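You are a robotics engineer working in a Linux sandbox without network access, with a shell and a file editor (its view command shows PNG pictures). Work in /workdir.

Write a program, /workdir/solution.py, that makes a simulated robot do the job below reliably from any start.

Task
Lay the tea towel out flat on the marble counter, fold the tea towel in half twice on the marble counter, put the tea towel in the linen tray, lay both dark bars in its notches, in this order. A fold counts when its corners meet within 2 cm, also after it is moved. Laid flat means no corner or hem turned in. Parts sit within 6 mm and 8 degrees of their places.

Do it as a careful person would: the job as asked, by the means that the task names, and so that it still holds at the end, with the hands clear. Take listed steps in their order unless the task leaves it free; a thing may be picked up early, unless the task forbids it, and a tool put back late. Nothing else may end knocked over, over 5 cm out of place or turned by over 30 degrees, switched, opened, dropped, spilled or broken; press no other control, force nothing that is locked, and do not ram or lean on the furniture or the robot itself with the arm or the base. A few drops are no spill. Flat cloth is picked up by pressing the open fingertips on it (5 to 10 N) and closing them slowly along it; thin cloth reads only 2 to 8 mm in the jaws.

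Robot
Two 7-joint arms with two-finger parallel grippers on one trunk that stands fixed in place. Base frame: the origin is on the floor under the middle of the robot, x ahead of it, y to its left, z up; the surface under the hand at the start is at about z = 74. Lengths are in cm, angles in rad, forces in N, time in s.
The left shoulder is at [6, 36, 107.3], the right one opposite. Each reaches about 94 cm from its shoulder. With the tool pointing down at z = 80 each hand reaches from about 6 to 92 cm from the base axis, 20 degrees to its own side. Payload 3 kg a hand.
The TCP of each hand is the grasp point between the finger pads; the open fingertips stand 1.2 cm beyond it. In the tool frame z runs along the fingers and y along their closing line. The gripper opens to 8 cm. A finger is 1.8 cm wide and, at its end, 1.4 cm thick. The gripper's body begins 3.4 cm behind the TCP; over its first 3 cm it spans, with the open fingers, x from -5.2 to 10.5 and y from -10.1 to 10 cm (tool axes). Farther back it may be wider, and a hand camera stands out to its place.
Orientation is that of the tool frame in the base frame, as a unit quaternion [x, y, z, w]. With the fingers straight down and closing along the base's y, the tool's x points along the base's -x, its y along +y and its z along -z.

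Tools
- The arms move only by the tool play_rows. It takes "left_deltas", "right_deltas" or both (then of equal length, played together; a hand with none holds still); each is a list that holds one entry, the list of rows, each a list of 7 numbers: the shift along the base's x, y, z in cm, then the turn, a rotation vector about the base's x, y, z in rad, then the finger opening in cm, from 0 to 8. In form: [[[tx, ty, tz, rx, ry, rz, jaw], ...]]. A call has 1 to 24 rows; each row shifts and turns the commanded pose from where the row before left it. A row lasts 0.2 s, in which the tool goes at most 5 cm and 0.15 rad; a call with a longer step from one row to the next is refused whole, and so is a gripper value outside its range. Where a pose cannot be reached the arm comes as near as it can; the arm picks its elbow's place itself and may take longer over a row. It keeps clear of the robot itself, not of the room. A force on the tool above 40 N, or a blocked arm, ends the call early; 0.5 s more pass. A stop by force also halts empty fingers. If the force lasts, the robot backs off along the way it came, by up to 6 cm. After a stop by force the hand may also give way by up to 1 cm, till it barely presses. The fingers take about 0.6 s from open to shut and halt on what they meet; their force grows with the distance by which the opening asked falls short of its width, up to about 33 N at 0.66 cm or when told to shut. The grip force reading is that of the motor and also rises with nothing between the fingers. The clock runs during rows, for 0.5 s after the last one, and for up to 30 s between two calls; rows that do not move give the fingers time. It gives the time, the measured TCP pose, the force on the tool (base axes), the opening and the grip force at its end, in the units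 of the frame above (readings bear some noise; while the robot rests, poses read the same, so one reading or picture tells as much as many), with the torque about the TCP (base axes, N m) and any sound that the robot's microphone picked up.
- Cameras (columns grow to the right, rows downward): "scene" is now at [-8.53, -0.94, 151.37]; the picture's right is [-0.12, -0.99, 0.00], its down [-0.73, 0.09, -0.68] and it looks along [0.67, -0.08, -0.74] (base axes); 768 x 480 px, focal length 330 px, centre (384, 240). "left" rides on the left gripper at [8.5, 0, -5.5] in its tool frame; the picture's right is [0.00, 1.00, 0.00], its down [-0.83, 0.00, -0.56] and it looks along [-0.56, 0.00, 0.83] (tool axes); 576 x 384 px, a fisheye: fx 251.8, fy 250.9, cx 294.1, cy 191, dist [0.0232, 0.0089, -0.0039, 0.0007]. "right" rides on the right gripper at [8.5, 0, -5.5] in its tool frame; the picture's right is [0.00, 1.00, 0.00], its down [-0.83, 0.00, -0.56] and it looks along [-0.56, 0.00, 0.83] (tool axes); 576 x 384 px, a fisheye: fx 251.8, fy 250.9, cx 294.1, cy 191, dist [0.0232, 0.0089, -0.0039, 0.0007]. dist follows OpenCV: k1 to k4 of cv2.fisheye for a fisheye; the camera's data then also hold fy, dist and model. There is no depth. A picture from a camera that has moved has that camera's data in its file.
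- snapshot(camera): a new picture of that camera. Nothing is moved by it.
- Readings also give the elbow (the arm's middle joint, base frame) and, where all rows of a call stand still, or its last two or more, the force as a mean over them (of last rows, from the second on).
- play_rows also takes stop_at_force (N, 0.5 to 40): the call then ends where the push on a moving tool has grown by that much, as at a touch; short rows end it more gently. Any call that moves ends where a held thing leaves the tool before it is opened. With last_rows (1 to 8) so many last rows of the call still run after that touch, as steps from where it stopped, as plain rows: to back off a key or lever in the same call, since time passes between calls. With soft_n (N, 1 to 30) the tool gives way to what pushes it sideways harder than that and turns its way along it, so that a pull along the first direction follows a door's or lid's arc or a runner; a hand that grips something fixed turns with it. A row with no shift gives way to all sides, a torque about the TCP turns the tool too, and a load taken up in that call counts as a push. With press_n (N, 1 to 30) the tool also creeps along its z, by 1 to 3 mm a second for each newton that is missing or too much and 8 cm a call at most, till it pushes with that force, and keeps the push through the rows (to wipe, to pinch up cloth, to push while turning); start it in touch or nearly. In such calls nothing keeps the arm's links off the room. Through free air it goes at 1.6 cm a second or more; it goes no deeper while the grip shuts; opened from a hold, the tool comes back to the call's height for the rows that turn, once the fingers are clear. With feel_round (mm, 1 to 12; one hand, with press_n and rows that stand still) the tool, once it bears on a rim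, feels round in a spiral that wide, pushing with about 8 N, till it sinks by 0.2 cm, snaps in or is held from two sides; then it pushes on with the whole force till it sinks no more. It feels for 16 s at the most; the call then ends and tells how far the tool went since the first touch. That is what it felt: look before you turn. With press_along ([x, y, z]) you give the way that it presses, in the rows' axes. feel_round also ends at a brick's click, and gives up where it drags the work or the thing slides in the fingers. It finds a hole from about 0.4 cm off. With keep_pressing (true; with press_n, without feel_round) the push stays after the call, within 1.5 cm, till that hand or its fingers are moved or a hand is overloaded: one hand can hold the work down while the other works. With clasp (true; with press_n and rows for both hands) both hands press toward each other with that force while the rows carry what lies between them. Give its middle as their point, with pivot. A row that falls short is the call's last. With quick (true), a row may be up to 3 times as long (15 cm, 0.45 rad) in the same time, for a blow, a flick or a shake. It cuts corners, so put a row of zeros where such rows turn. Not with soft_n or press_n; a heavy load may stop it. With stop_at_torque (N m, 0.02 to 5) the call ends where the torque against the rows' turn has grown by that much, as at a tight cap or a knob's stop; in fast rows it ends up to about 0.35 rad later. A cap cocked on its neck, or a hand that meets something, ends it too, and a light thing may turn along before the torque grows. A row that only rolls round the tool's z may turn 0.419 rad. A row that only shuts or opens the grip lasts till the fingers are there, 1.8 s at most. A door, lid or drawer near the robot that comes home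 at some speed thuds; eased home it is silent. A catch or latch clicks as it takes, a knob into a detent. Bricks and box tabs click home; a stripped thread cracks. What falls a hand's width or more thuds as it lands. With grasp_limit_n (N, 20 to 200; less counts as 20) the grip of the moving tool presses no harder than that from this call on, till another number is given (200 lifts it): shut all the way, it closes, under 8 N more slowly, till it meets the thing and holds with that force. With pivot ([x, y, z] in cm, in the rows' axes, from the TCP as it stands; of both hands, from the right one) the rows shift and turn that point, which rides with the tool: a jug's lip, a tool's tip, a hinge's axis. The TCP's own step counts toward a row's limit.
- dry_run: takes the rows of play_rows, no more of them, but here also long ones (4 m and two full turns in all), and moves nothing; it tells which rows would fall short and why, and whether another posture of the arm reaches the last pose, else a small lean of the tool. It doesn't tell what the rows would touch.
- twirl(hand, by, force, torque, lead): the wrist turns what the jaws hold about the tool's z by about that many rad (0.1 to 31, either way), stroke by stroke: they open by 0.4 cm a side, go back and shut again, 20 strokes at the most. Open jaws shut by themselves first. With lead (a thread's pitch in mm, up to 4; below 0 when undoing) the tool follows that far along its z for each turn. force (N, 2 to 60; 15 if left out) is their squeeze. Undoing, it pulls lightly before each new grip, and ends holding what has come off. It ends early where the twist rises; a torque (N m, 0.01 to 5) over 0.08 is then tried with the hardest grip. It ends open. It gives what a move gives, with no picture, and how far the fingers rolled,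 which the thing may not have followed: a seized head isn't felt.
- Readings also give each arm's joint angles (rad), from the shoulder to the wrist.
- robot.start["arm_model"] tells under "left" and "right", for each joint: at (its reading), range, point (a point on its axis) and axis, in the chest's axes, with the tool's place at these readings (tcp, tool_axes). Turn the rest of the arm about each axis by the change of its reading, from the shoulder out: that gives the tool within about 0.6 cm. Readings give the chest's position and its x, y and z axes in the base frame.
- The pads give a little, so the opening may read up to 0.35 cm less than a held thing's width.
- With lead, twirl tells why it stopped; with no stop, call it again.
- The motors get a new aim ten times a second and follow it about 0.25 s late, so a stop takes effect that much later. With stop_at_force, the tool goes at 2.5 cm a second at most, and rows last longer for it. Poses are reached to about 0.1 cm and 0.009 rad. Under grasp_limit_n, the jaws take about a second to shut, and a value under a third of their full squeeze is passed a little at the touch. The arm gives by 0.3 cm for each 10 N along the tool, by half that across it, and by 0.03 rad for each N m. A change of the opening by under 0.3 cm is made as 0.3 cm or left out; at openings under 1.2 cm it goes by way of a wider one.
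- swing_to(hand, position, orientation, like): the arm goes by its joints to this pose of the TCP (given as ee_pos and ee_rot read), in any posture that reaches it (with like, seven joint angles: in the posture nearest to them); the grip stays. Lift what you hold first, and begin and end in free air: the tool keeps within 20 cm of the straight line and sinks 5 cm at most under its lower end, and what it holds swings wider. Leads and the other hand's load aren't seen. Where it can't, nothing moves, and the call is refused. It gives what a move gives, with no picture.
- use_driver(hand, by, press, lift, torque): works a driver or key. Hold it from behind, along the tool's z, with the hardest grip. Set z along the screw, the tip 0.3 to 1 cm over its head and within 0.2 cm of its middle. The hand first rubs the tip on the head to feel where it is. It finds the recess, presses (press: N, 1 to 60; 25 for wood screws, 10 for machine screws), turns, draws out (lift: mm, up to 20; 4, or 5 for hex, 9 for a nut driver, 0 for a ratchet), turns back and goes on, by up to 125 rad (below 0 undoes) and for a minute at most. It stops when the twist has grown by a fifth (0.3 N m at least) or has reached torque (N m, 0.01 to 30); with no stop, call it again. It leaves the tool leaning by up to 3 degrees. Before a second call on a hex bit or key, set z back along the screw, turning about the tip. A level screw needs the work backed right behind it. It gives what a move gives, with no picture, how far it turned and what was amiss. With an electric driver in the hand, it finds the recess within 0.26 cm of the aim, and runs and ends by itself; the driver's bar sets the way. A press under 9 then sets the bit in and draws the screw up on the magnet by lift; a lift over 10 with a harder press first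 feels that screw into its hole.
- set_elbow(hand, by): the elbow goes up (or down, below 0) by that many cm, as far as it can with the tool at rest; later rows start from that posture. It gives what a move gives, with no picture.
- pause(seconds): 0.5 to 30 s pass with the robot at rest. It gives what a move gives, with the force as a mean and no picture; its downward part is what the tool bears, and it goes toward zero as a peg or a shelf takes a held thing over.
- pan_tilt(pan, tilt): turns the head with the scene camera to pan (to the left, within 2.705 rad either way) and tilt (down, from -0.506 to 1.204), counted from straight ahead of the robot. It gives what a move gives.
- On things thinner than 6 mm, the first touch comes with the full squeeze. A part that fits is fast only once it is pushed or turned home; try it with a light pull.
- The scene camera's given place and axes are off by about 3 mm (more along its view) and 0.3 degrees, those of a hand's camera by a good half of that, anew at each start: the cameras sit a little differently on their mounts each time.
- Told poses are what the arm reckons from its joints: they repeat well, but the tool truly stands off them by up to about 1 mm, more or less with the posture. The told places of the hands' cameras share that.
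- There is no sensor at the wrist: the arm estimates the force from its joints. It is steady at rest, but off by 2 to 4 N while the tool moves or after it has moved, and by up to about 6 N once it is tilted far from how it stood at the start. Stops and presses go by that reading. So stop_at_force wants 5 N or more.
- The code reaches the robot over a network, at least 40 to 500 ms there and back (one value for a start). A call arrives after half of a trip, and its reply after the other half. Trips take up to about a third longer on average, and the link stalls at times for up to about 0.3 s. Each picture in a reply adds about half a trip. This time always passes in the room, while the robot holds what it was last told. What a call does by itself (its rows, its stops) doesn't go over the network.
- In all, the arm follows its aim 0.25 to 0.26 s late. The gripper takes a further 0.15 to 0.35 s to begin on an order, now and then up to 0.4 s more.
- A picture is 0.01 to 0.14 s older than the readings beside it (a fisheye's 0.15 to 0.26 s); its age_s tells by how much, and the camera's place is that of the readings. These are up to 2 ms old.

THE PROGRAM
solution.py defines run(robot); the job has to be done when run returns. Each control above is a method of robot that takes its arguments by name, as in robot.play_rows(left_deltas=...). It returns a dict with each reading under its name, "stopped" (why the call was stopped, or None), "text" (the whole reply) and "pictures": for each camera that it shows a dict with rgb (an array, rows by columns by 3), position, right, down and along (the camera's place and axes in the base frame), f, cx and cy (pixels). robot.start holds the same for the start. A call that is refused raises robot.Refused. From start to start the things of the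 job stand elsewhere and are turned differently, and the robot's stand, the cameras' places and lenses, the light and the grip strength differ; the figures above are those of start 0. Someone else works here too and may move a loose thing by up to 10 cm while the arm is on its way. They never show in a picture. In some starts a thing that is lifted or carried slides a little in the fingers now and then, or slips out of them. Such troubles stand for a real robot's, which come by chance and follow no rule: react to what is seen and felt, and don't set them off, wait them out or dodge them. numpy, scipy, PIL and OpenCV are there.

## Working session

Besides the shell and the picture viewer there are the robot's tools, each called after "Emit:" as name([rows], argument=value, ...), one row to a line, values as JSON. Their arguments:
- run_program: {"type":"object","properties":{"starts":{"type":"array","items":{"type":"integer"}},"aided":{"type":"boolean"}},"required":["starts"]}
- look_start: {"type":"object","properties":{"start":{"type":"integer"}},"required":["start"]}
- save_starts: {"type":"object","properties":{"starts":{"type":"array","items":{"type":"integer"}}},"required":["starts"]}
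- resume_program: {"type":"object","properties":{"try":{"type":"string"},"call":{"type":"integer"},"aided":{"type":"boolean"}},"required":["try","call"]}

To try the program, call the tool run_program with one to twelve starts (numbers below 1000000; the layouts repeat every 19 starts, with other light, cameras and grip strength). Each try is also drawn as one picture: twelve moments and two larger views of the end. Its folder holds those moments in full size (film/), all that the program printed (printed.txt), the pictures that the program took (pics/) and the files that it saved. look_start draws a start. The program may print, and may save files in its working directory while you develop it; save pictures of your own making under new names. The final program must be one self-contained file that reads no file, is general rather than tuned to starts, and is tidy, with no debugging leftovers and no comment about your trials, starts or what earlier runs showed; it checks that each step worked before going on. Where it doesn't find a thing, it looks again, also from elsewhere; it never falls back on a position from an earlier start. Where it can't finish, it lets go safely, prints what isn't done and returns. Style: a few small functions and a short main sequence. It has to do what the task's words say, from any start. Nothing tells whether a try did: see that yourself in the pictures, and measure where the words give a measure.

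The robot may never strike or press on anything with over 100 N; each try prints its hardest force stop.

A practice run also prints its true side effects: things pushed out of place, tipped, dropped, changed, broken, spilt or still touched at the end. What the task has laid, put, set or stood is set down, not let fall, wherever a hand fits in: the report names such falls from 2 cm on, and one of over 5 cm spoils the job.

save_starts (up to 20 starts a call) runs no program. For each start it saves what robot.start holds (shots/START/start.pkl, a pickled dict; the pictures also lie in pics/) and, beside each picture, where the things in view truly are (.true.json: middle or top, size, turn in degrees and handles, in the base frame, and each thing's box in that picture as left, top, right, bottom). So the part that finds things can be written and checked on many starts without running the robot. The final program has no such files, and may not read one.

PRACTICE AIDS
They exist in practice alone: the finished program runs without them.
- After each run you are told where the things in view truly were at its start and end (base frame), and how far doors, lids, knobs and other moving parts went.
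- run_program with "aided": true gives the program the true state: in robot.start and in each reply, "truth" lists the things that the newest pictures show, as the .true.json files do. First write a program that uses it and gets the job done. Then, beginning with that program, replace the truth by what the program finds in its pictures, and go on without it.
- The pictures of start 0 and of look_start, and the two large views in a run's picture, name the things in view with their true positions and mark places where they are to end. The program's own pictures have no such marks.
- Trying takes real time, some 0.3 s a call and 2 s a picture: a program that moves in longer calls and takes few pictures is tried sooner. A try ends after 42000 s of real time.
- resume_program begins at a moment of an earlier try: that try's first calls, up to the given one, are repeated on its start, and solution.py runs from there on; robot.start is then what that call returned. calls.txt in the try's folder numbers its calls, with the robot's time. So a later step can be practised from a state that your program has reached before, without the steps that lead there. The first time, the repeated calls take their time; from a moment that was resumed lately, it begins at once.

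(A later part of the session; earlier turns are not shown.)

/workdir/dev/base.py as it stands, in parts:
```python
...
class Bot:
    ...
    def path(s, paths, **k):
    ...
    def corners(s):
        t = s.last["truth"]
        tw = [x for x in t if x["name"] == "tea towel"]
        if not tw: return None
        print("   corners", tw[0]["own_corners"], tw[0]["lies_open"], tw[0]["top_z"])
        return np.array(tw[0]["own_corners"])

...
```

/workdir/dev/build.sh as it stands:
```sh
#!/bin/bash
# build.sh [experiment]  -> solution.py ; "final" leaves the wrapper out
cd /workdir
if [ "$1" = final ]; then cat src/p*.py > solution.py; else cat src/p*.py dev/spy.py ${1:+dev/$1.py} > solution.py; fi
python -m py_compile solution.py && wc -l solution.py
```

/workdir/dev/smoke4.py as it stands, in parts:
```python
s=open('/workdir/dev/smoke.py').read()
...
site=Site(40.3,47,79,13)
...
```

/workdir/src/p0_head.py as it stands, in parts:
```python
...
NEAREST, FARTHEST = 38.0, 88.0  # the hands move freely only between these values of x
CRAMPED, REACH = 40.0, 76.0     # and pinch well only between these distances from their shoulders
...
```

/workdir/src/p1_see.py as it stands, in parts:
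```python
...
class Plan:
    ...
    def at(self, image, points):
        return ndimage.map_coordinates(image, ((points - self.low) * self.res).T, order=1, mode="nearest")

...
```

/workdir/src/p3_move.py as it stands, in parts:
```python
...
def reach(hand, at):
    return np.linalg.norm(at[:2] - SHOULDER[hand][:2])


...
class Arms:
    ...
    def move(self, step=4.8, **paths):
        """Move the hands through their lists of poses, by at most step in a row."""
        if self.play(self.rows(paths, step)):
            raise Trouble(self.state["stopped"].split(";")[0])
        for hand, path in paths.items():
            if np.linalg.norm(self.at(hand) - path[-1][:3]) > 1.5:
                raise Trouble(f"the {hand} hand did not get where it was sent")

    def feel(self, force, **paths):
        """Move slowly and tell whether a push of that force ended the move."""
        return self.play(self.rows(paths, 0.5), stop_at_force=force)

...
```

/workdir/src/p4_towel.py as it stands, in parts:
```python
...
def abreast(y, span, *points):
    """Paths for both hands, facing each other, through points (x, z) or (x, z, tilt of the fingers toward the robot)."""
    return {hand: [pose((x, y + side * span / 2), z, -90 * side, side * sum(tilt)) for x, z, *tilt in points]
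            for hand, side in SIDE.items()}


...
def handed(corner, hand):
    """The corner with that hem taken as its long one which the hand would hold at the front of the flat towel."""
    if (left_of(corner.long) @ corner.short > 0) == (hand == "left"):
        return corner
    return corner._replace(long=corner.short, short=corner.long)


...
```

```bash
cd /workdir; python - <<'E'
import sys
sys.path.insert(0,'dev'); from ed import Src
with Src('p4_towel') as s:
    s.sub('''    near, far = max(site.front - 3, NEAREST - 2), min(site.front + 30, site.back - 7)
    arms.move(**abreast(y, span, (site.front + 10, 108), (near, 106)))
    arms.feel(8, **abreast(y, 51, (near, 106)))
    span = arms.at("left")[1] - arms.at("right")[1] - 2
    arms.move(step=2.5, **abreast(y, span, (near, 100), (near + 7, 96), (far, 84)))
''','''    near, far = site.front - 3, min(site.front + 30, site.back - 7)
    tilt = max(3 * (NEAREST - 2 - near), 0)
    arms.move(**abreast(y, span, (site.front + 10, 108), (near, 106, tilt)))
    arms.feel(8, **abreast(y, 51, (near, 106, tilt)))
    span = arms.at("left")[1] - arms.at("right")[1] - 2
    arms.move(step=2.5, **abreast(y, span, (near, 100, tilt), (near + 7, 96, tilt / 2), (far, 84)))
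''')
    s.sub('''    corners.sort(key=lambda c: c.misfit + 0.02 * (handed(c, "left") is not c) + 0.002 * (c.at[0] - c.at[1]))
''','''    corners.sort(key=lambda c: c.misfit + 0.02 * (handed(c, "left") is not c) + 0.002 * (c.at[0] - c.at[1])
                 + 0.004 * max(CRAMPED - reach("left", c.at), 0))
''')
E
cat dev/smoke4.py | head -80; dev/build.sh f3
```

```text
s=open('/workdir/dev/smoke.py').read()
exec(s[:s.index("for h in HANDS: arms.white")]); exec(s[s.index("def attempt"):s.index("a='016_start10")])
site=Site(40.3,47,79,13)
for h in HANDS: arms.white[h]=marble_white(survey_white('81.306.62',h))
P=lambda *c:[picpath('81.306.%d'%k) for k in c]
arms.robot.truth=[{'name':'tea towel','own_corners':true_corners('81.306.62')}]
f.pics=P(62); sh=fit_sheet(Cloth(arms.look('left'),site),site)
f.pics=P(64,65); attempt(fold_once,arms,site,sh)
f.pics=P(76,81,87,93); attempt(fold_again,arms,site,sh.reds,1.6)
f.pics=P(64,65); attempt(fold_once,arms,site,sh)
f.pics=P(76,81,87,93); attempt(fold_again,arms,site,sh.reds,0.6)
f.pics=P(107); attempt(unfold,arms,site,sh.reds)
def box(c,a): return np.array([c+u*11.25*way(a)+v*8.75*way(a+90) for u,v in ((-1,1),(-1,-1),(1,-1),(1,1))])
n=[0]
def see_pack(arms,site,hand,at,inward,z=74.5):
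    return view(arms,site,hand,at,100,z), box(np.array([at[0]+.3,site.lane-11]),heading(inward))
see_tray=lambda *a:(Pose(np.array([73.,-37]),0),None)
attempt(put_in_tray,arms,site); f.hold=.3; attempt(put_in_tray,arms,site)
1459 solution.py
```

Emit:
run_program(starts=[406,425,444,463,482,400,419,438,408,427,446,412], aided=true)

```text
start 406: the program ran to its end; ended at 371 s after 167 calls; force stops 0; side effects: none; picture: runs/086_start406/film.png
truly, at the start (base frame, cm): tea towel middle [57.1, 19.9, 76.0], its own corners [[41.4, 24.2, 74.1], [53.5, 14.0, 74.1], [69.8, 21.6, 74.1], [62.9, 31.0, 74.1]], 24% lying open; marble counter top [60.0, -14.0, 74.0], turned 90.0 degrees; linen tray top [58.5, -52.0, 74.8], turned -90.0 degrees; dark bar middle [34.4, -50.7, 74.8], turned -100.0 degrees; dark bar middle [40.2, -51.5, 74.8], turned -90.0 degrees; linen tray middle [58.5, -52.0, 76.3], turned -90.0 degrees; mailer leaflet middle [78.5, -10.1, 88.7], turned -98.0 degrees; grounds drawer middle [41.4, -77.8, 76.3], turned -90.0 degrees; copper hopper middle [55.5, -77.8, 76.3], turned -90.0 degrees
truly, at the end (base frame, cm): tea towel middle [58.2, -52.2, 75.2], its own corners [[48.3, -43.5, 77.1], [49.0, -44.7, 74.9], [47.6, -43.2, 75.2], [49.3, -44.2, 76.3]], 26% lying open; marble counter top [60.0, -14.0, 74.0], turned 90.0 degrees; linen tray top [58.5, -52.0, 74.8], turned -90.0 degrees; dark bar middle [34.4, -50.7, 74.8], turned -100.0 degrees; dark bar middle [40.2, -51.5, 74.8], turned -90.0 degrees; linen tray middle [58.5, -52.0, 76.3], turned -90.0 degrees; wing nut middle [40.0, 42.5, 75.2], turned -120.0 degrees; thick washer middle [51.5, 43.5, 74.4], turned -90.0 degrees; wing nut middle [44.5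, 49.5, 75.2], turned -70.0 degrees; hopper lid middle [65.5, -73.3, 74.7], turned -90.0 degrees; pusher block middle [59.0, 42.5, 75.8], turned -90.0 degrees; copper hopper middle [55.5, -77.8, 76.3], turned -90.0 degrees; thick washer middle [52.5, 50.0, 74.4], turned -90.0 degrees; grounds drawer middle [41.4, -77.8, 76.3], turned -90.0 degrees; follower disc middle [63.0, 50.0, 75.8], turned -90.0 degrees; ring burr middle [64.5, -83.3, 75.1], turned -20.0 degrees
truly, parts that move: blue mailer left front ear turns from 90 (shut) to 0 (open) degrees: -0 at the start, -0 to -0 on the way, -0 at the end; blue mailer front wall turns from 90 (shut) to 0 (open) degrees: 0 at the start, 0 to 0 on the way, 0 at the end

start 425: the program ran to its end; ended at 285 s after 115 calls; force stops 0; side effects: none; picture: runs/086_start425/film.png
truly, at the start (base frame, cm): tea towel middle [57.1, 19.9, 76.0], its own corners [[41.4, 24.2, 74.1], [53.5, 14.0, 74.1], [69.8, 21.6, 74.1], [62.9, 31.0, 74.1]], 24% lying open; marble counter top [60.0, -14.0, 74.0], turned 90.0 degrees; linen tray top [58.5, -52.0, 74.8], turned -90.0 degrees; dark bar middle [34.4, -50.7, 74.8], turned -100.0 degrees; dark bar middle [40.2, -51.5, 74.8], turned -90.0 degrees; mailer leaflet middle [78.5, -10.1, 88.7], turned -98.0 degrees; linen tray middle [58.5, -52.0, 76.3], turned -90.0 degrees
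truly, at the end (base frame, cm): tea towel middle [57.9, -52.2, 75.3], its own corners [[46.6, -44.1, 76.5], [47.6, -43.6, 74.9], [47.6, -43.8, 74.9], [47.8, -43.5, 76.5]], 26% lying open; marble counter top [60.0, -14.0, 74.0], turned 90.0 degrees; linen tray top [58.5, -52.0, 74.8], turned -90.0 degrees; dark bar middle [34.4, -50.7, 74.8], turned -100.0 degrees; dark bar middle [40.2, -51.5, 74.8], turned -90.0 degrees; linen tray middle [58.5, -52.0, 76.3], turned -90.0 degrees; wing nut middle [40.0, 42.5, 75.2], turned -120.0 degrees; thick washer middle [51.5, 43.5, 74.4], turned -90.0 degrees; wing nut middle [44.5, 49.5, 75.2], turned -70.0 degrees; hopper lid middle [65.5, -73.3, 74.7], turned -90.0 degrees; pusher block middle [59.0, 42.5, 75.8], turned -90.0 degrees; copper hopper middle [55.5, -77.8, 76.3], turned -90.0 degrees; thick washer middle [52.5, 50.0, 74.4], turned -90.0 degrees; grounds drawer middle [41.4, -77.8, 76.3], turned -90.0 degrees; follower disc middle [63.0, 50.0, 75.8], turned -90.0 degrees; ring burr middle [64.5, -83.3, 75.1], turned -20.0 degrees
truly, parts that move: blue mailer left front ear turns from 90 (shut) to 0 (open) degrees: -0 at the start, -0 to -0 on the way, -0 at the end; blue mailer front wall turns from 90 (shut) to 0 (open) degrees: 0 at the start, 0 to 0 on the way, 0 at the end

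start 444: the program ran to its end; ended at 262 s after 129 calls; force stops 0; side effects: none; picture: runs/086_start444/film.png
truly, at the start (base frame, cm): tea towel middle [57.1, 19.9, 76.0], its own corners [[41.4, 24.2, 74.1], [53.5, 14.0, 74.1], [69.8, 21.6, 74.1], [62.9, 31.0, 74.1]], 24% lying open; marble counter top [60.0, -14.0, 74.0], turned 90.0 degrees; linen tray top [58.5, -52.0, 74.8], turned -90.0 degrees; dark bar middle [34.4, -50.7, 74.8], turned -100.0 degrees; dark bar middle [40.2, -51.5, 74.8], turned -90.0 degrees; mailer leaflet middle [78.5, -10.1, 88.7], turned -98.0 degrees; linen tray middle [58.5, -52.0, 76.3], turned -90.0 degrees; grounds drawer middle [41.4, -77.8, 76.3], turned -90.0 degrees; copper hopper middle [55.5, -77.8, 76.3], turned -90.0 degrees; hopper lid middle [65.5, -73.3, 74.7], turned -90.0 degrees
truly, at the end (base frame, cm): tea towel middle [57.7, -53.0, 75.2], its own corners [[47.7, -43.6, 75.8], [47.6, -43.6, 75.1], [47.6, -43.8, 74.9], [48.3, -43.6, 76.1]], 26% lying open; marble counter top [60.0, -14.0, 74.0], turned 90.0 degrees; linen tray top [58.5, -52.0, 74.8], turned -90.0 degrees; dark bar middle [34.4, -50.7, 74.8], turned -100.0 degrees; dark bar middle [40.2, -51.5, 74.8], turned -90.0 degrees; linen tray middle [58.5, -52.0, 76.3], turned -90.0 degrees; wing nut middle [40.0, 42.5, 75.2], turned -120.0 degrees; thick washer middle [51.5, 43.5, 74.4], turned -90.0 degrees; wing nut middle [44.5, 49.5, 75.2], turned -70.0 degrees; hopper lid middle [65.5, -73.3, 74.7], turned -90.0 degrees; pusher block middle [59.0, 42.5, 75.8], turned -90.0 degrees; copper hopper middle [55.5, -77.8, 76.3], turned -90.0 degrees; thick washer middle [52.5, 50.0, 74.4], turned -90.0 degrees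; grounds drawer middle [41.4, -77.8, 76.3], turned -90.0 degrees; follower disc middle [63.0, 50.0, 75.8], turned -90.0 degrees; ring burr middle [64.5, -83.3, 75.1], turned -20.0 degrees
truly, parts that move: blue mailer left front ear turns from 90 (shut) to 0 (open) degrees: -0 at the start, -0 to -0 on the way, -0 at the end; blue mailer front wall turns from 90 (shut) to 0 (open) degrees: 0 at the start, 0 to 0 on the way, 0 at the end

start 463: the program ran to its end; ended at 406 s after 191 calls; force stops 0; side effects: tea towel on the floor; picture: runs/086_start463/film.png
truly, at the start (base frame, cm): tea towel middle [57.1, 19.9, 76.0], its own corners [[41.4, 24.2, 74.1], [53.5, 14.0, 74.1], [69.8, 21.6, 74.1], [62.9, 31.0, 74.1]], 24% lying open; marble counter top [60.0, -14.0, 74.0], turned 90.0 degrees; linen tray top [58.5, -52.0, 74.8], turned -90.0 degrees; dark bar middle [34.4, -50.7, 74.8], turned -100.0 degrees; dark bar middle [40.2, -51.5, 74.8], turned -90.0 degrees; linen tray middle [58.5, -52.0, 76.3], turned -90.0 degrees; mailer leaflet middle [78.5, -10.1, 88.7], turned -98.0 degrees; copper hopper middle [55.5, -77.8, 76.3], turned -90.0 degrees; grounds drawer middle [41.4, -77.8, 76.3], turned -90.0 degrees; hopper lid middle [65.5, -73.3, 74.7], turned -90.0 degrees
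truly, at the end (base frame, cm): tea towel middle [24.6, 31.9, 1.9], its own corners [[5.4, 28.2, 1.0], [30.4, 38.1, 2.0], [33.3, 27.8, 0.1], [25.5, 28.4, 0.1]], 19% lying open; marble counter top [60.0, -14.0, 74.0], turned 90.0 degrees; linen tray top [58.5, -52.0, 74.8], turned -90.0 degrees; dark bar middle [34.4, -50.7, 74.8], turned -100.0 degrees; dark bar middle [40.2, -51.5, 74.8], turned -90.0 degrees; wing nut middle [40.0, 42.5, 75.2], turned -120.0 degrees; thick washer middle [51.5, 43.5, 74.4], turned -90.0 degrees; wing nut middle [44.5, 49.5, 75.2], turned -70.0 degrees; pusher block middle [59.0, 42.5, 75.8], turned -90.0 degrees; thick washer middle [52.5, 50.0, 74.4], turned -90.0 degrees; linen tray middle [58.5, -52.0, 76.3], turned -90.0 degrees; follower disc middle [63.0, 50.0, 75.8], turned -90.0 degrees; press bar middle [38.5, 65.0, 74.9], turned -88.0 degrees
truly, parts that move: blue mailer left front ear turns from 90 (shut) to 0 (open) degrees: -0 at the start, -0 to -0 on the way, -0 at the end; blue mailer front wall turns from 90 (shut) to 0 (open) degrees: 0 at the start, 0 to 0 on the way, 0 at the end

start 482: the program ran to its end; ended at 1079 s after 413 calls; force stops 0; side effects: none; picture: runs/086_start482/film.png
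truly, at the start (base frame, cm): tea towel middle [57.1, 19.9, 76.0], its own corners [[41.4, 24.2, 74.1], [53.5, 14.0, 74.1], [69.8, 21.6, 74.1], [62.9, 31.0, 74.1]], 24% lying open; marble counter top [60.0, -14.0, 74.0], turned 90.0 degrees; linen tray top [58.5, -52.0, 74.8], turned -90.0 degrees; dark bar middle [34.4, -50.7, 74.8], turned -100.0 degrees; dark bar middle [40.2, -51.5, 74.8], turned -90.0 degrees; mailer leaflet middle [78.5, -10.1, 88.7], turned -98.0 degrees; linen tray middle [58.5, -52.0, 76.3], turned -90.0 degrees
truly, at the end (base frame, cm): tea towel middle [57.7, -52.3, 75.2], its own corners [[47.7, -43.2, 75.0], [47.9, -43.8, 76.7], [47.7, -43.7, 77.1], [48.0, -43.3, 74.9]], 26% lying open; marble counter top [60.0, -14.0, 74.0], turned 90.0 degrees; linen tray top [58.5, -52.0, 74.8], turned -90.0 degrees; dark bar middle [34.4, -50.7, 74.8], turned -100.0 degrees; dark bar middle [40.2, -51.5, 74.8], turned -90.0 degrees; linen tray middle [58.5, -52.0, 76.3], turned -90.0 degrees; wing nut middle [40.0, 42.5, 75.2], turned -120.0 degrees; thick washer middle [51.5, 43.5, 74.4], turned -90.0 degrees; wing nut middle [44.5, 49.5, 75.2], turned -70.0 degrees; hopper lid middle [65.5, -73.3, 74.7], turned -90.0 degrees; copper hopper middle [55.5, -77.8, 76.3], turned -90.0 degrees; pusher block middle [59.0, 42.5, 75.8], turned -90.0 degrees; thick washer middle [52.5, 50.0, 74.4], turned -90.0 degrees; grounds drawer middle [41.4, -77.8, 76.3], turned -90.0 degrees; follower disc middle [63.0, 50.0, 75.8], turned -90.0 degrees; ring burr middle [64.5, -83.3, 75.1], turned -20.0 degrees
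truly, parts that move: blue mailer left front ear turns from 90 (shut) to 0 (open) degrees: -0 at the start, -0 to -0 on the way, -0 at the end; blue mailer front wall turns from 90 (shut) to 0 (open) degrees: 0 at the start, 0 to 0 on the way, 0 at the end

start 400: the program ran to its end; ended at 262 s after 118 calls; force stops 0; side effects: none; picture: runs/086_start400/film.png
truly, at the start (base frame, cm): tea towel middle [62.6, 39.8, 76.1], its own corners [[47.0, 38.2, 74.1], [60.8, 33.1, 74.1], [70.7, 48.0, 74.1], [62.8, 39.2, 79.0]], 21% lying open; marble counter top [64.9, 1.0, 74.0], turned 90.0 degrees; linen tray top [63.5, -37.0, 74.8], turned -90.0 degrees; dark bar middle [41.1, -30.3, 74.8], turned -88.0 degrees; dark bar middle [45.9, -35.5, 74.8], turned -91.0 degrees; mailer leaflet middle [78.6, 12.9, 88.7], turned -93.0 degrees; linen tray middle [63.5, -37.0, 76.3], turned -90.0 degrees; hopper lid middle [70.5, -58.3, 74.7], turned -90.0 degrees; copper hopper middle [60.5, -62.8, 76.3], turned -90.0 degrees; grounds drawer middle [46.4, -62.8, 76.3], turned -90.0 degrees; pusher block middle [64.0, 57.5, 75.8], turned -90.0 degrees; ring burr middle [69.5, -68.3, 75.1], turned -20.0 degrees
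truly, at the end (base frame, cm): tea towel middle [62.8, -37.7, 75.1], its own corners [[52.1, -28.7, 75.7], [52.3, -28.9, 75.1], [52.1, -28.7, 74.9], [53.0, -29.4, 76.8]], 26% lying open; marble counter top [64.9, 1.0, 74.0], turned 90.0 degrees; linen tray top [63.5, -37.0, 74.8], turned -90.0 degrees; dark bar middle [41.1, -30.3, 74.8], turned -88.0 degrees; dark bar middle [45.9, -35.5, 74.8], turned -91.0 degrees; linen tray middle [63.5, -37.0, 76.3], turned -90.0 degrees; wing nut middle [45.0, 57.5, 75.2], turned -120.0 degrees; hopper lid middle [70.5, -58.3, 74.7], turned -90.0 degrees; thick washer middle [56.5, 58.5, 74.4], turned -90.0 degrees; copper hopper middle [60.5, -62.8, 76.3], turned -90.0 degrees; wing nut middle [49.5, 64.5, 75.2], turned -70.0 degrees; pusher block middle [64.0, 57.5, 75.8], turned -90.0 degrees; thick washer middle [57.5, 65.0, 74.4], turned -90.0 degrees; grounds drawer middle [46.4, -62.8, 76.3], turned -90.0 degrees; ring burr middle [69.5, -68.3, 75.1], turned -20.0 degrees; follower disc middle [68.0, 65.0, 75.8], turned -90.0 degrees
truly, parts that move: blue mailer left inner wall turns from 90 (shut) to 0 (open) degrees: -0 at the start, -0 to -0 on the way, -0 at the end; blue mailer left outer wall turns from 90 (shut) to 0 (open) degrees: -0 at the start, -0 to -0 on the way, -0 at the end; blue mailer left front ear turns from 90 (shut) to 0 (open) degrees: -0 at the start, -0 to -0 on the way, -0 at the end; blue mailer front wall turns from 90 (shut) to 0 (open) degrees: 0 at the start, 0 to 0 on the way, 0 at the end

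start 419: the program ran to its end; ended at 280 s after 127 calls; force stops 0; side effects: none; picture: runs/086_start419/film.png
truly, at the start (base frame, cm): tea towel middle [62.6, 39.8, 76.1], its own corners [[47.0, 38.2, 74.1], [60.8, 33.1, 74.1], [70.7, 48.0, 74.1], [62.8, 39.2, 79.0]], 21% lying open; marble counter top [64.9, 1.0, 74.0], turned 90.0 degrees; linen tray top [63.5, -37.0, 74.8], turned -90.0 degrees; dark bar middle [41.1, -30.3, 74.8], turned -88.0 degrees; dark bar middle [45.9, -35.5, 74.8], turned -91.0 degrees; mailer leaflet middle [78.6, 12.9, 88.7], turned -93.0 degrees; linen tray middle [63.5, -37.0, 76.3], turned -90.0 degrees
truly, at the end (base frame, cm): tea towel middle [62.4, -37.6, 75.1], its own corners [[51.9, -28.4, 75.7], [52.5, -27.9, 75.3], [52.4, -28.3, 74.9], [52.8, -28.4, 76.0]], 26% lying open; marble counter top [64.9, 1.0, 74.0], turned 90.0 degrees; linen tray top [63.5, -37.0, 74.8], turned -90.0 degrees; dark bar middle [41.1, -30.3, 74.8], turned -88.0 degrees; dark bar middle [45.9, -35.5, 74.8], turned -91.0 degrees; linen tray middle [63.5, -37.0, 76.3], turned -90.0 degrees; wing nut middle [45.0, 57.5, 75.2], turned -120.0 degrees; hopper lid middle [70.5, -58.3, 74.7], turned -90.0 degrees; copper hopper middle [60.5, -62.8, 76.3], turned -90.0 degrees; thick washer middle [56.5, 58.5, 74.4], turned -90.0 degrees; wing nut middle [49.5, 64.5, 75.2], turned -70.0 degrees; pusher block middle [64.0, 57.5, 75.8], turned -90.0 degrees; grounds drawer middle [46.4, -62.8, 76.3], turned -90.0 degrees; thick washer middle [57.5, 65.0, 74.4], turned -90.0 degrees; ring burr middle [69.5, -68.3, 75.1], turned -20.0 degrees; follower disc middle [68.0, 65.0, 75.8], turned -90.0 degrees
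truly, parts that move: blue mailer left inner wall turns from 90 (shut) to 0 (open) degrees: -0 at the start, -0 to -0 on the way, -0 at the end; blue mailer left outer wall turns from 90 (shut) to 0 (open) degrees: -0 at the start, -0 to -0 on the way, -0 at the end; blue mailer left front ear turns from 90 (shut) to 0 (open) degrees: -0 at the start, -0 to -0 on the way, -0 at the end; blue mailer front wall turns from 90 (shut) to 0 (open) degrees: 0 at the start, 0 to 0 on the way, 0 at the end

start 438: the program ran to its end; ended at 244 s after 110 calls; force stops 0; side effects: none; picture: runs/086_start438/film.png
truly, at the start (base frame, cm): tea towel middle [62.6, 39.8, 76.1], its own corners [[47.0, 38.2, 74.1], [60.8, 33.1, 74.1], [70.7, 48.0, 74.1], [62.8, 39.2, 79.0]], 21% lying open; marble counter top [64.9, 1.0, 74.0], turned 90.0 degrees; linen tray top [63.5, -37.0, 74.8], turned -90.0 degrees; dark bar middle [41.1, -30.3, 74.8], turned -88.0 degrees; dark bar middle [45.9, -35.5, 74.8], turned -91.0 degrees; linen tray middle [63.5, -37.0, 76.3], turned -90.0 degrees; mailer leaflet middle [78.6, 12.9, 88.7], turned -93.0 degrees
truly, at the end (base frame, cm): tea towel middle [63.7, -38.1, 75.2], its own corners [[52.4, -29.6, 75.5], [53.1, -29.1, 75.1], [53.0, -29.1, 74.9], [53.7, -29.1, 76.1]], 26% lying open; marble counter top [64.9, 1.0, 74.0], turned 90.0 degrees; linen tray top [63.5, -37.0, 74.8], turned -90.0 degrees; dark bar middle [41.1, -30.3, 74.8], turned -88.0 degrees; dark bar middle [45.9, -35.5, 74.8], turned -91.0 degrees; linen tray middle [63.5, -37.0, 76.3], turned -90.0 degrees; wing nut middle [45.0, 57.5, 75.2], turned -120.0 degrees; hopper lid middle [70.5, -58.3, 74.7], turned -90.0 degrees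; copper hopper middle [60.5, -62.8, 76.3], turned -90.0 degrees; thick washer middle [56.5, 58.5, 74.4], turned -90.0 degrees; wing nut middle [49.5, 64.5, 75.2], turned -70.0 degrees; pusher block middle [64.0, 57.5, 75.8], turned -90.0 degrees; grounds drawer middle [46.4, -62.8, 76.3], turned -90.0 degrees; thick washer middle [57.5, 65.0, 74.4], turned -90.0 degrees; ring burr middle [69.5, -68.3, 75.1], turned -20.0 degrees; follower disc middle [68.0, 65.0, 75.8], turned -90.0 degrees
truly, parts that move: blue mailer left inner wall turns from 90 (shut) to 0 (open) degrees: -0 at the start, -0 to -0 on the way, -0 at the end; blue mailer left outer wall turns from 90 (shut) to 0 (open) degrees: -0 at the start, -0 to -0 on the way, -0 at the end; blue mailer left front ear turns from 90 (shut) to 0 (open) degrees: -0 at the start, -0 to -0 on the way, -0 at the end; blue mailer front wall turns from 90 (shut) to 0 (open) degrees: 0 at the start, 0 to 0 on the way, 0 at the end

start 408: the program ran to its end; ended at 253 s after 115 calls; force stops 0; side effects: none; picture: runs/086_start408/film.png
truly, at the start (base frame, cm): tea towel middle [51.8, 35.2, 76.2], its own corners [[35.4, 32.4, 74.1], [49.0, 28.6, 74.1], [62.5, 42.7, 74.1], [57.3, 38.6, 77.5]], 21% lying open; marble counter top [64.9, 1.0, 74.0], turned 90.0 degrees; linen tray top [63.5, -37.0, 74.8], turned -90.0 degrees; dark bar middle [39.1, -29.6, 74.8], turned -92.0 degrees; dark bar middle [45.3, -44.2, 74.8], turned -96.0 degrees; linen tray middle [63.5, -37.0, 76.3], turned -90.0 degrees; mailer leaflet middle [77.1, 3.1, 88.7], turned -77.0 degrees; pusher block middle [64.0, 57.5, 75.8], turned -90.0 degrees; thick washer middle [56.5, 58.5, 74.4], turned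 -90.0 degrees; wing nut middle [45.0, 57.5, 75.2], turned -120.0 degrees
truly, at the end (base frame, cm): tea towel middle [62.7, -38.0, 75.1], its own corners [[51.8, -29.2, 75.6], [52.0, -28.9, 75.1], [52.1, -28.9, 74.9], [52.9, -29.2, 76.3]], 26% lying open; marble counter top [64.9, 1.0, 74.0], turned 90.0 degrees; linen tray top [63.5, -37.0, 74.8], turned -90.0 degrees; dark bar middle [39.1, -29.6, 74.8], turned -92.0 degrees; dark bar middle [45.3, -44.2, 74.8], turned -96.0 degrees; linen tray middle [63.5, -37.0, 76.3], turned -90.0 degrees; wing nut middle [45.0, 57.5, 75.2], turned -120.0 degrees; hopper lid middle [70.5, -58.3, 74.7], turned -90.0 degrees; copper hopper middle [60.5, -62.8, 76.3], turned -90.0 degrees; thick washer middle [56.5, 58.5, 74.4], turned -90.0 degrees; wing nut middle [49.5, 64.5, 75.2], turned -70.0 degrees; pusher block middle [64.0, 57.5, 75.8], turned -90.0 degrees; grounds drawer middle [46.4, -62.8, 76.3], turned -90.0 degrees; thick washer middle [57.5, 65.0, 74.4], turned -90.0 degrees; ring burr middle [69.5, -68.3, 75.1], turned -20.0 degrees; follower disc middle [68.0, 65.0, 75.8], turned -90.0 degrees
truly, parts that move: blue mailer front wall turns from 90 (shut) to 0 (open) degrees: 0 at the start, 0 to 0 on the way, 0 at the end; blue mailer right front ear turns from 90 (shut) to 0 (open) degrees: -0 at the start, -0 to -0 on the way, -0 at the end; blue mailer right outer wall turns from 90 (shut) to 0 (open) degrees: -0 at the start, -0 to -0 on the way, -0 at the end; blue mailer right inner wall turns from 90 (shut) to 0 (open) degrees: -0 at the start, -0 to -0 on the way, -0 at the end

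start 427: the program ran to its end; ended at 264 s after 115 calls; force stops 0; side effects: none; picture: runs/086_start427/film.png
truly, at the start (base frame, cm): tea towel middle [51.8, 35.2, 76.2], its own corners [[35.4, 32.4, 74.1], [49.0, 28.6, 74.1], [62.5, 42.7, 74.1], [57.4, 38.5, 77.5]], 21% lying open; marble counter top [64.9, 1.0, 74.0], turned 90.0 degrees; linen tray top [63.5, -37.0, 74.8], turned -90.0 degrees; dark bar middle [39.1, -29.6, 74.8], turned -92.0 degrees; dark bar middle [45.3, -44.2, 74.8], turned -96.0 degrees; linen tray middle [63.5, -37.0, 76.3], turned -90.0 degrees; mailer leaflet middle [77.1, 3.1, 88.7], turned -77.0 degrees; hopper lid middle [70.5, -58.3, 74.7], turned -90.0 degrees; copper hopper middle [60.5, -62.8, 76.3], turned -90.0 degrees
truly, at the end (base frame, cm): tea towel middle [63.3, -37.7, 75.1], its own corners [[53.2, -28.3, 75.6], [53.2, -28.5, 75.1], [53.0, -28.4, 74.9], [53.5, -28.4, 76.0]], 26% lying open; marble counter top [64.9, 1.0, 74.0], turned 90.0 degrees; linen tray top [63.5, -37.0, 74.8], turned -90.0 degrees; dark bar middle [39.1, -29.6, 74.8], turned -92.0 degrees; dark bar middle [45.3, -44.2, 74.8], turned -96.0 degrees; linen tray middle [63.5, -37.0, 76.3], turned -90.0 degrees; wing nut middle [45.0, 57.5, 75.2], turned -120.0 degrees; hopper lid middle [70.5, -58.3, 74.7], turned -90.0 degrees; thick washer middle [56.5, 58.5, 74.4], turned -90.0 degrees; copper hopper middle [60.5, -62.8, 76.3], turned -90.0 degrees; wing nut middle [49.5, 64.5, 75.2], turned -70.0 degrees; pusher block middle [64.0, 57.5, 75.8], turned -90.0 degrees; grounds drawer middle [46.4, -62.8, 76.3], turned -90.0 degrees; thick washer middle [57.5, 65.0, 74.4], turned -90.0 degrees; ring burr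 middle [69.5, -68.3, 75.1], turned -20.0 degrees; follower disc middle [68.0, 65.0, 75.8], turned -90.0 degrees
truly, parts that move: blue mailer front wall turns from 90 (shut) to 0 (open) degrees: 0 at the start, 0 to 0 on the way, 0 at the end; blue mailer right front ear turns from 90 (shut) to 0 (open) degrees: -0 at the start, -0 to -0 on the way, -0 at the end; blue mailer right outer wall turns from 90 (shut) to 0 (open) degrees: -0 at the start, -0 to -0 on the way, -0 at the end; blue mailer right inner wall turns from 90 (shut) to 0 (open) degrees: -0 at the start, -0 to -0 on the way, -0 at the end

start 446: the program ran to its end; ended at 741 s after 321 calls; force stops 1, the hardest at 54 N; side effects: none; picture: runs/086_start446/film.png
truly, at the start (base frame, cm): tea towel middle [51.8, 35.2, 76.2], its own corners [[35.4, 32.4, 74.1], [49.0, 28.6, 74.1], [62.5, 42.7, 74.1], [57.3, 38.6, 77.5]], 21% lying open; marble counter top [64.9, 1.0, 74.0], turned 90.0 degrees; linen tray top [63.5, -37.0, 74.8], turned -90.0 degrees; dark bar middle [39.1, -29.6, 74.8], turned -92.0 degrees; dark bar middle [45.3, -44.2, 74.8], turned -96.0 degrees; linen tray middle [63.5, -37.0, 76.3], turned -90.0 degrees; mailer leaflet middle [77.1, 3.1, 88.7], turned -77.0 degrees; pusher block middle [64.0, 57.5, 75.8], turned -90.0 degrees
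truly, at the end (base frame, cm): tea towel middle [62.9, -38.2, 75.2], its own corners [[53.1, -28.3, 76.4], [53.5, -28.2, 74.9], [53.1, -28.2, 75.0], [53.6, -28.3, 75.9]], 25% lying open; marble counter top [64.9, 1.0, 74.0], turned 90.0 degrees; linen tray top [63.5, -37.0, 74.8], turned -90.0 degrees; dark bar middle [39.1, -29.6, 74.8], turned -92.0 degrees; dark bar middle [45.3, -44.2, 74.8], turned -96.0 degrees; linen tray middle [63.5, -37.0, 76.3], turned -90.0 degrees; wing nut middle [45.0, 57.5, 75.2], turned -120.0 degrees; hopper lid middle [70.5, -58.3, 74.7], turned -90.0 degrees; copper hopper middle [60.5, -62.8, 76.3], turned -90.0 degrees; thick washer middle [56.5, 58.5, 74.4], turned -90.0 degrees; wing nut middle [49.5, 64.5, 75.2], turned -70.0 degrees; pusher block middle [64.0, 57.5, 75.8], turned -90.0 degrees; grounds drawer middle [46.4, -62.8, 76.3], turned -90.0 degrees; thick washer middle [57.5, 65.0, 74.4], turned -90.0 degrees; ring burr middle [69.5, -68.3, 75.1], turned -20.0 degrees; follower disc middle [68.0, 65.0, 75.8], turned -90.0 degrees
truly, parts that move: blue mailer front wall turns from 90 (shut) to 0 (open) degrees: 0 at the start, 0 to 0 on the way, 0 at the end; blue mailer right front ear turns from 90 (shut) to 0 (open) degrees: -0 at the start, -0 to -0 on the way, -0 at the end; blue mailer right outer wall turns from 90 (shut) to 0 (open) degrees: -0 at the start, -0 to -0 on the way, -0 at the end; blue mailer right inner wall turns from 90 (shut) to 0 (open) degrees: -0 at the start, -0 to -0 on the way, -0 at the end

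start 412: the program ran to its end; ended at 233 s after 110 calls; force stops 0; side effects: none; picture: runs/086_start412/film.png
truly, at the start (base frame, cm): tea towel middle [67.9, 36.0, 76.0], its own corners [[52.7, 33.6, 74.1], [67.1, 29.3, 74.1], [78.0, 43.3, 74.1], [72.1, 41.9, 76.0]], 21% lying open; marble counter top [79.9, 1.0, 74.0], turned 90.0 degrees; linen tray top [78.5, -37.0, 74.8], turned -90.0 degrees; dark bar middle [55.4, -30.2, 74.8], turned -90.0 degrees; dark bar middle [60.0, -37.9, 74.8], turned -91.0 degrees; wing nut middle [60.0, 57.5, 75.2], turned -120.0 degrees; thick washer middle [71.5, 58.5, 74.4], turned -90.0 degrees; pusher block middle [79.0, 57.5, 75.8], turned -90.0 degrees
truly, at the end (base frame, cm): tea towel middle [77.8, -37.9, 75.1], its own corners [[66.7, -28.9, 75.6], [67.6, -28.8, 75.1], [67.5, -28.6, 74.9], [68.0, -28.9, 76.1]], 26% lying open; marble counter top [79.9, 1.0, 74.0], turned 90.0 degrees; linen tray top [78.5, -37.0, 74.8], turned -90.0 degrees; dark bar middle [55.4, -30.2, 74.8], turned -90.0 degrees; dark bar middle [60.0, -37.9, 74.8], turned -91.0 degrees; linen tray middle [78.5, -37.0, 76.3], turned -90.0 degrees; wing nut middle [60.0, 57.5, 75.2], turned -120.0 degrees; hopper lid middle [85.5, -58.3, 74.7], turned -90.0 degrees; copper hopper middle [75.5, -62.8, 76.3], turned -90.0 degrees; thick washer middle [71.5, 58.5, 74.4], turned -90.0 degrees; wing nut middle [64.5, 64.5, 75.2], turned -70.0 degrees; pusher block middle [79.0, 57.5, 75.8], turned -90.0 degrees; grounds drawer middle [61.4, -62.8, 76.3], turned -90.0 degrees; thick washer middle [72.5, 65.0, 74.4], turned -90.0 degrees; ring burr middle [84.5, -68.3, 75.1], turned -20.0 degrees; follower disc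 middle [83.0, 65.0, 75.8], turned -90.0 degrees
truly, parts that move: blue mailer left front ear turns from 90 (shut) to 0 (open) degrees: -0 at the start, -0 to -0 on the way, -0 at the end; blue mailer front wall turns from 90 (shut) to 0 (open) degrees: 0 at the start, 0 to 0 on the way, 0 at the end
```

```bash
cd /workdir; for d in runs/086_*; do mkdir -p keep/$(basename $d); cp -r $d/pics keep/$(basename $d)/; done; python dev/swq.py 86 | sed 's/     swing/\n     swing/g' | cut -c1-260; python dev/story.py 86 60
```

```text
086_start400
   [196] U 0.94 skew 1.35 aim L +0.36 R -0.30  L [ 0.2 -0.1] R [-0.2 -0.5]

     swing  split -0.3,-0.7 mid -0.2,+0.1 low -0.2,-0.2 z [0.1 0.2 0.9 2. ]  0.8/2.0        fit 0.050 GAP 0.35
     tray   split -0.9,+0.7 mid +0.3,-0.2 low -0.2,+0.2 z [0.9 1.1 1.7 2.8]  1.1/2.2
   [262] ** The towel lies folded in the tray, under both bars.
086_start406
   [102] ** Spreading the towel again: stopped in row 3 (right hand): the held thing left the tool
   [302] U 1.02 skew 1.84 aim L -0.50 R -0.46  L [-0.7  1.5] R [0.3 0.2]

     swing  split +0.8,+1.4 mid +0.5,+0.8 low +0.2,+0.2 z [0.2 0.3 1.2 1.9]  1.9/2.1        fit 0.054 GAP 0.69
     tray   split +1.0,-0.7 mid +0.5,+0.1 low +1.4,-1.5 z [0.9 1.2 2.3 3.1]  2.1/2.6
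   [370] ** The towel lies folded in the tray, under both bars.
086_start408
   [184] U 1.36 skew 2.15 aim L -0.12 R -1.47  L [ 0.5 -0.1] R [0. 0.]

     swing  split +0.2,-1.2 mid +0.0,+0.0 low +0.0,+0.1 z [0.1 0.3 0.5 1.3]  1.2/1.5        fit 0.049 GAP 1.12
     tray   split -1.1,+0.0 mid +0.3,-0.3 low +0.1,+0.0 z [0.9 1.1 1.6 2.3]  1.1/1.6
   [252] ** The towel lies folded in the tray, under both bars.
086_start412
   [170] U 1.01 skew 1.87 aim L +0.28 R -0.51  L [ 0.4 -0.1] R [-0.4 -0.2]

     swing  split +0.3,-1.2 mid -0.2,-0.6 low -0.1,+0.0 z [0.1 0.3 0.5 0.9]  1.2/1.3        fit 0.055 GAP 1.2
     tray   split -1.3,+0.0 mid -0.2,-0.2 low -0.1,+0.2 z [0.9 1.1 1.6 2.1]  1.3/1.4
   [233] ** The towel lies folded in the tray, under both bars.
086_start419
   [216] U 0.64 skew 1.72 aim L +0.31 R -0.38  L [ 0.1 -0.1] R [ 0.5 -0.5]

     swing  split +0.1,-0.9 mid +0.1,-0.2 low +0.5,-0.5 z [0.1 0.5 1.5 1.8]  1.0/1.8        fit 0.052 GAP 0.98
     tray   split -0.9,+0.0 mid -0.1,-0.3 low -0.1,-0.4 z [0.9 1.3 1.7 2. ]  0.9/1.2
   [280] ** The towel lies folded in the tray, under both bars.
086_start425
   [203] U 0.92 skew 1.61 aim L +0.26 R -0.34  L [ 0.1 -0.3] R [ 0.2 -0.2]

     swing  split +0.5,-1.4 mid +0.3,-0.5 low +0.3,-0.2 z [0.1 0.1 1.3 1.5]  1.5/1.9        fit 0.050 GAP 1.1
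     tray   split -1.2,-0.6 mid -0.4,-0.1 low +0.0,-0.2 z [0.9 0.9 2.5 2.5]  1.3/2.0
   [285] ** The towel lies folded in the tray, under both bars.
086_start427
   [192] U 1.07 skew 2.03 aim L -0.20 R -1.90  L [0.2 0. ] R [-0.4 -1.1]

     swing  split +0.2,-0.3 mid -0.2,-0.0 low -0.3,-0.6 z [0.1 0.2 1.5 1.7]  0.7/1.7        fit 0.051 GAP 0.36
     tray   split -0.3,+0.1 mid +0.2,+0.1 low -0.2,+0.1 z [0.9 1.1 1.6 2. ]  0.5/1.2
   [263] ** The towel lies folded in the tray, under both bars.
086_start438
   [178] U 0.88 skew 1.59 aim L +0.18 R -0.16  L [ 0.1 -0.1] R [-0.3 -0.1]

     swing  split +0.8,-1.2 mid -0.1,-0.5 low -0.1,-0.1 z [0.1 0.3 0.4 1. ]  1.4/1.6        fit 0.051 GAP 1.1
     tray   split -1.3,-0.5 mid +0.0,-0.2 low -0.1,+0.0 z [0.9 1.1 1.5 2.1]  1.4/1.5
   [244] ** The towel lies folded in the tray, under both bars.
086_start444
   [200] U 0.62 skew 1.63 aim L +0.10 R -0.21  L [0.2 0. ] R [-0.3 -0.4]

     swing  split +0.0,-0.5 mid -0.3,+0.2 low -0.2,-0.2 z [0.1 0.3 0.8 1.1]  0.5/1.1        fit 0.049 GAP 0.56
     tray   split -0.6,+0.0 mid +0.4,+0.1 low +0.0,-0.2 z [0.9 1.1 1.8 2.1]  0.7/1.4
   [262] ** The towel lies folded in the tray, under both bars.
086_start446
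   [274] U 0.81 skew 1.53 aim L -0.17 R -0.84  L [-0.4  0.7] R [-0.1  0.4]

     swing  split +0.4,+0.7 mid -0.0,+0.2 low -0.1,+0.5 z [0.1 0.2 1.2 1.6]  0.8/1.6        fit 0.047 GAP 1.3
     tray   split +1.8,+3.2 mid -0.2,-2.6 low +0.4,+0.5 z [0.9 0.9 2.8 3.1]  4.7/5.2
   [342] ** Starting over with the towel: the towel does not lie neatly in the tray
   [390] ** Spreading the towel again: the towel has to come back to its place
   [672] U 0.56 skew 1.86 aim L -0.47 R -1.15  L [-0.2  1. ] R [0.1 0.4]

     swing  split +0.2,+1.0 mid -0.2,-0.2 low +0.1,+0.5 z [0.1 0.2 1.  1.3]  1.0/1.6        fit 0.046 GAP 1.5
     tray   split +0.5,+0.0 mid +0.1,-0.1 low +0.4,+0.0 z [0.9 1.  1.9 2.4]  0.5/1.6
   [741] ** The towel lies folded in the tray, under both bars.
086_start463
   [306] ** Starting over with the towel: the towel is not laid flat
   [389] ** Starting over with the towel: the towel does not show
   [400] ** Starting over with the towel: the towel does not show
   [404] ** Not done: the towel is not folded and in the tray, and no bar is laid
086_start482
   [282] U 0.80 skew 1.32 aim L +0.35 R -0.43  L [0.3 0. ] R [ 0.1 -0.9]

     swing  split +0.7,-1.3 mid +0.0,-0.8 low -0.1,-0.4 z [0.3 0.4 0.6 1.2]  1.7/1.7        fit 0.049 GAP 1.77
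   [306] ** Opening the towel again: its corners do not meet
   [348] ** Starting over with the towel: the pinch caught no cloth
   [671] ** Spreading the towel again: stopped in row 3 (right hand): the held thing left the tool
   [897] ** Starting over with the towel: the towel is not laid flat
   [1002] U 1.07 skew 1.50 aim L -0.11 R -0.04  L [-0.5  1.6] R [0.1 0.3]

     swing  split +0.4,+0.7 mid -0.2,+0.1 low -0.1,+0.5 z [0.1 0.9 1.6 2.4]  0.8/2.4        fit 0.051 GAP 0.78
     tray   split +0.2,-0.1 mid -0.1,-0.5 low +0.3,-0.1 z [0.9 1.  2.7 3.1]  0.6/2.3
   [1078] ** The towel lies folded in the tray, under both bars.
s400 [0] 19:Lc0(2,0.26) ~ 29tail:Rc2(3,0.73) △ 43:Rc1(1,0.73) LAY U1.05@54(0.96) U1.14@62(0.94) U0.94@70(0.94) F1 77:L0.3R0.26 F2 STOW pack94=2.0 pack101=2.4 tray118=2.2 {The towel lies folded in the tray, under both bars.}
s406 [0] DRAW 24:Lc0(1,0.17) ~ 34tail:Rc2(4,0.63) △ 48:Rc1(1,0.73) LAY !49: the held thing left t {stopped in row 3 (right hand): the held thing left the tool} 62:Lc3(1,0.49) ~ 72tail:Rc1(3,0.2) △ 86:Rc2(2,0.2) LAY U1.37@97(0.99) SMOOTH U1.12@111(0.99) U1.02@119(0.94) F1 126:L0.36R0.23 F2 STOW pack143=2.1 pack150=2.6 tray167=2.6 {The towel lies folded in the tray, under both bars.}
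s408 [0] DRAW 24:Lc0(1,0.23) ~ 34tail:Rc2(2,0.42) △ 48:Rc1(2,0.3) LAY U1.55@59(0.93) U1.36@67(0.91) F1 74:L0.23R0.3 F2 STOW pack91=1.5 pack98=2.4 tray115=1.6 {The towel lies folded in the tray, under both bars.}
s412 [0] 19:Lc0(2,0.23) ~ 29tail:Rc2(4,0.52) △ 43:Rc1(1,0.26) LAY U0.61@54(0.98) U1.01@62(0.94) F1 69:L0.21R0.39 F2 STOW pack86=1.4 pack93=1.5 tray110=1.4 {The towel lies folded in the tray, under both bars.}
s419 [0] 19:Lc0(2,0.0) 23:Lc0(1,0.24) ~ 33tail:Rc2(3,0.57) △ 47:Rc1(1,0.84) LAY U1.22@58(0.98) SMOOTH U0.60@71(0.98) U0.64@79(0.94) F1 86:L0.22R0.66 F2 STOW pack103=1.8 pack110=2.1 tray127=1.2 {The towel lies folded in the tray, under both bars.}
s425 [0] DRAW 24:Lc0(2,0.24) ~ 34tail:Rc2(4,0.3) △ 48:Rc1(2,0.24) LAY U0.94@59(0.97) U0.92@67(0.95) F1 74:L0.22R0.54 F2 STOW pack91=1.8 pack98=1.9 tray115=2.0 {The towel lies folded in the tray, under both bars.}
s427 [0] DRAW 24:Lc0(2,0.15) ~ 34tail:Rc2(3,0.34) △ 48:Rc1(2,0.23) LAY U0.93@59(0.94) U1.07@67(0.91) F1 74:L0.42R0.46 F2 STOW pack91=1.7 pack98=2.1 tray115=1.2 {The towel lies folded in the tray, under both bars.}
s438 [0] 19:Lc0(2,0.26) ~ !28: the held thing left t 29tail:Rc2(4,0.4) △ 43:Rc1(2,0.4) LAY U0.87@54(0.98) U0.88@62(0.96) F1 69:L0.56R0.23 F2 STOW pack86=1.6 pack93=1.6 tray110=1.5 {The towel lies folded in the tray, under both bars.}
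s444 [0] DRAW 24:Lc0(2,0.22) ~ 34tail:Rc2(4,0.29) △ 48:Rc1(2,0.27) LAY U2.41@59(0.97) SMOOTH U0.58@73(0.99) U0.62@81(0.95) F1 88:L0.24R0.22 F2 STOW pack105=1.2 pack112=1.7 tray129=1.4 {The towel lies folded in the tray, under both bars.}
s446 [0] DRAW !23: the held thing left t 24:Lc0(2,0.15) ~ 34tail:Rc2(4,0.45) △ DRAW 59:Lc3(1,0.42) ~ 69tail:Rc1(3,0.24) △ 83:Rc2(2,0.21) LAY U0.55@94(0.97) U0.81@102(0.93) F1 109:L0.21R0.21 F2 STOW pack126=1.6 pack133=2.0 tray150=5.2 {towel does not lie neatly in the tray} pack160=5.2 FLAP FETCH !171: the held thing left t 172:Rc0(10,0.51) {towel has to come back to its place} DRAW 195:Lc0(1,0.21) ~ 205tail:Rc2(3,0.42) △ under DRAW 230:Lc3(2,0.21) !230: the force on the tool ~ 240tail:Rc1(3,0.24) △ 254:Rc2(2,0.24) LAY U1.27@265(0.95) U0.56@273(0.94) F1 280:L0.21R0.39 F2 STOW pack297=1.6 pack304=2.3 tray321=1.6 {The towel lies folded in the tray, under both bars.}
s463 [406] DRAW 24:Lc0(2,0.33) ~ 34tail:Rc2(4,0.47) △ 48:Rc1(1,0.27) LAY U2.45@59(0.96) SMOOTH U0.89@73(0.99) U1.76@81(0.94) SMOOTH U1.08@96(0.96) U1.73@104(0.95) DRAW FLAP 120:Lc1(2,0.23) ~ 130tail:Rc3(3,0.22) △ {towel is not laid flat} 151:Lc0(1,0.2) ~ 161tail:Rc2(2,0.7) △ {towel does not show} {towel does not show} {towel is not folded and in the tray, and no bar is laid}
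s482 [0] DRAW 24:Lc0(2,0.62) ~ 34tail:Rc2(3,0.38) △ 48:Rc1(1,0.43) LAY U0.82@59(0.98) U1.25@67(0.94) SMOOTH U0.71@82(0.98) U0.77@90(0.96) U0.80@98(0.96) F1 105:L0.6R0.41 F2 {its corners do not meet} 130:L0.0R0.5 134:L0.0 138:L0.0 {pinch caught no cloth} 152:Lc3(16,0.46) ~ ~ !166: the held thing left t 167tail:Rc1(8,0.76) △ FLAP !192: the held thing left t 193:Lc1(3,0.7) ~ ~ 208tail:Rc0(3,0.32) △ pack221=50.3 228:Lc1(1,0.87) ~ 238tail:Rc3(2,0.69) △ 252:Rc0(1,0.73) LAY !253: the held thing left t {stopped in row 3 (right hand): the held thing left the tool} 266:Lc2(2,0.2) ~ 276tail:Rc0(3,0.43) △ 296:Lc1(2,0.43) ~ 306tail:Rc3(2,0.36) △ 320:Rc0(1,0.81) LAY U1.34@331(0.98) {towel is not laid flat} U1.20@342(0.95) SMOOTH U0.96@357(0.97) U1.07@365(0.96) F1 372:L0.55R0.38 F2 STOW pack389=2.4 pack396=3.1 tray413=2.3 {The towel lies folded in the tray, under both bars.}
```

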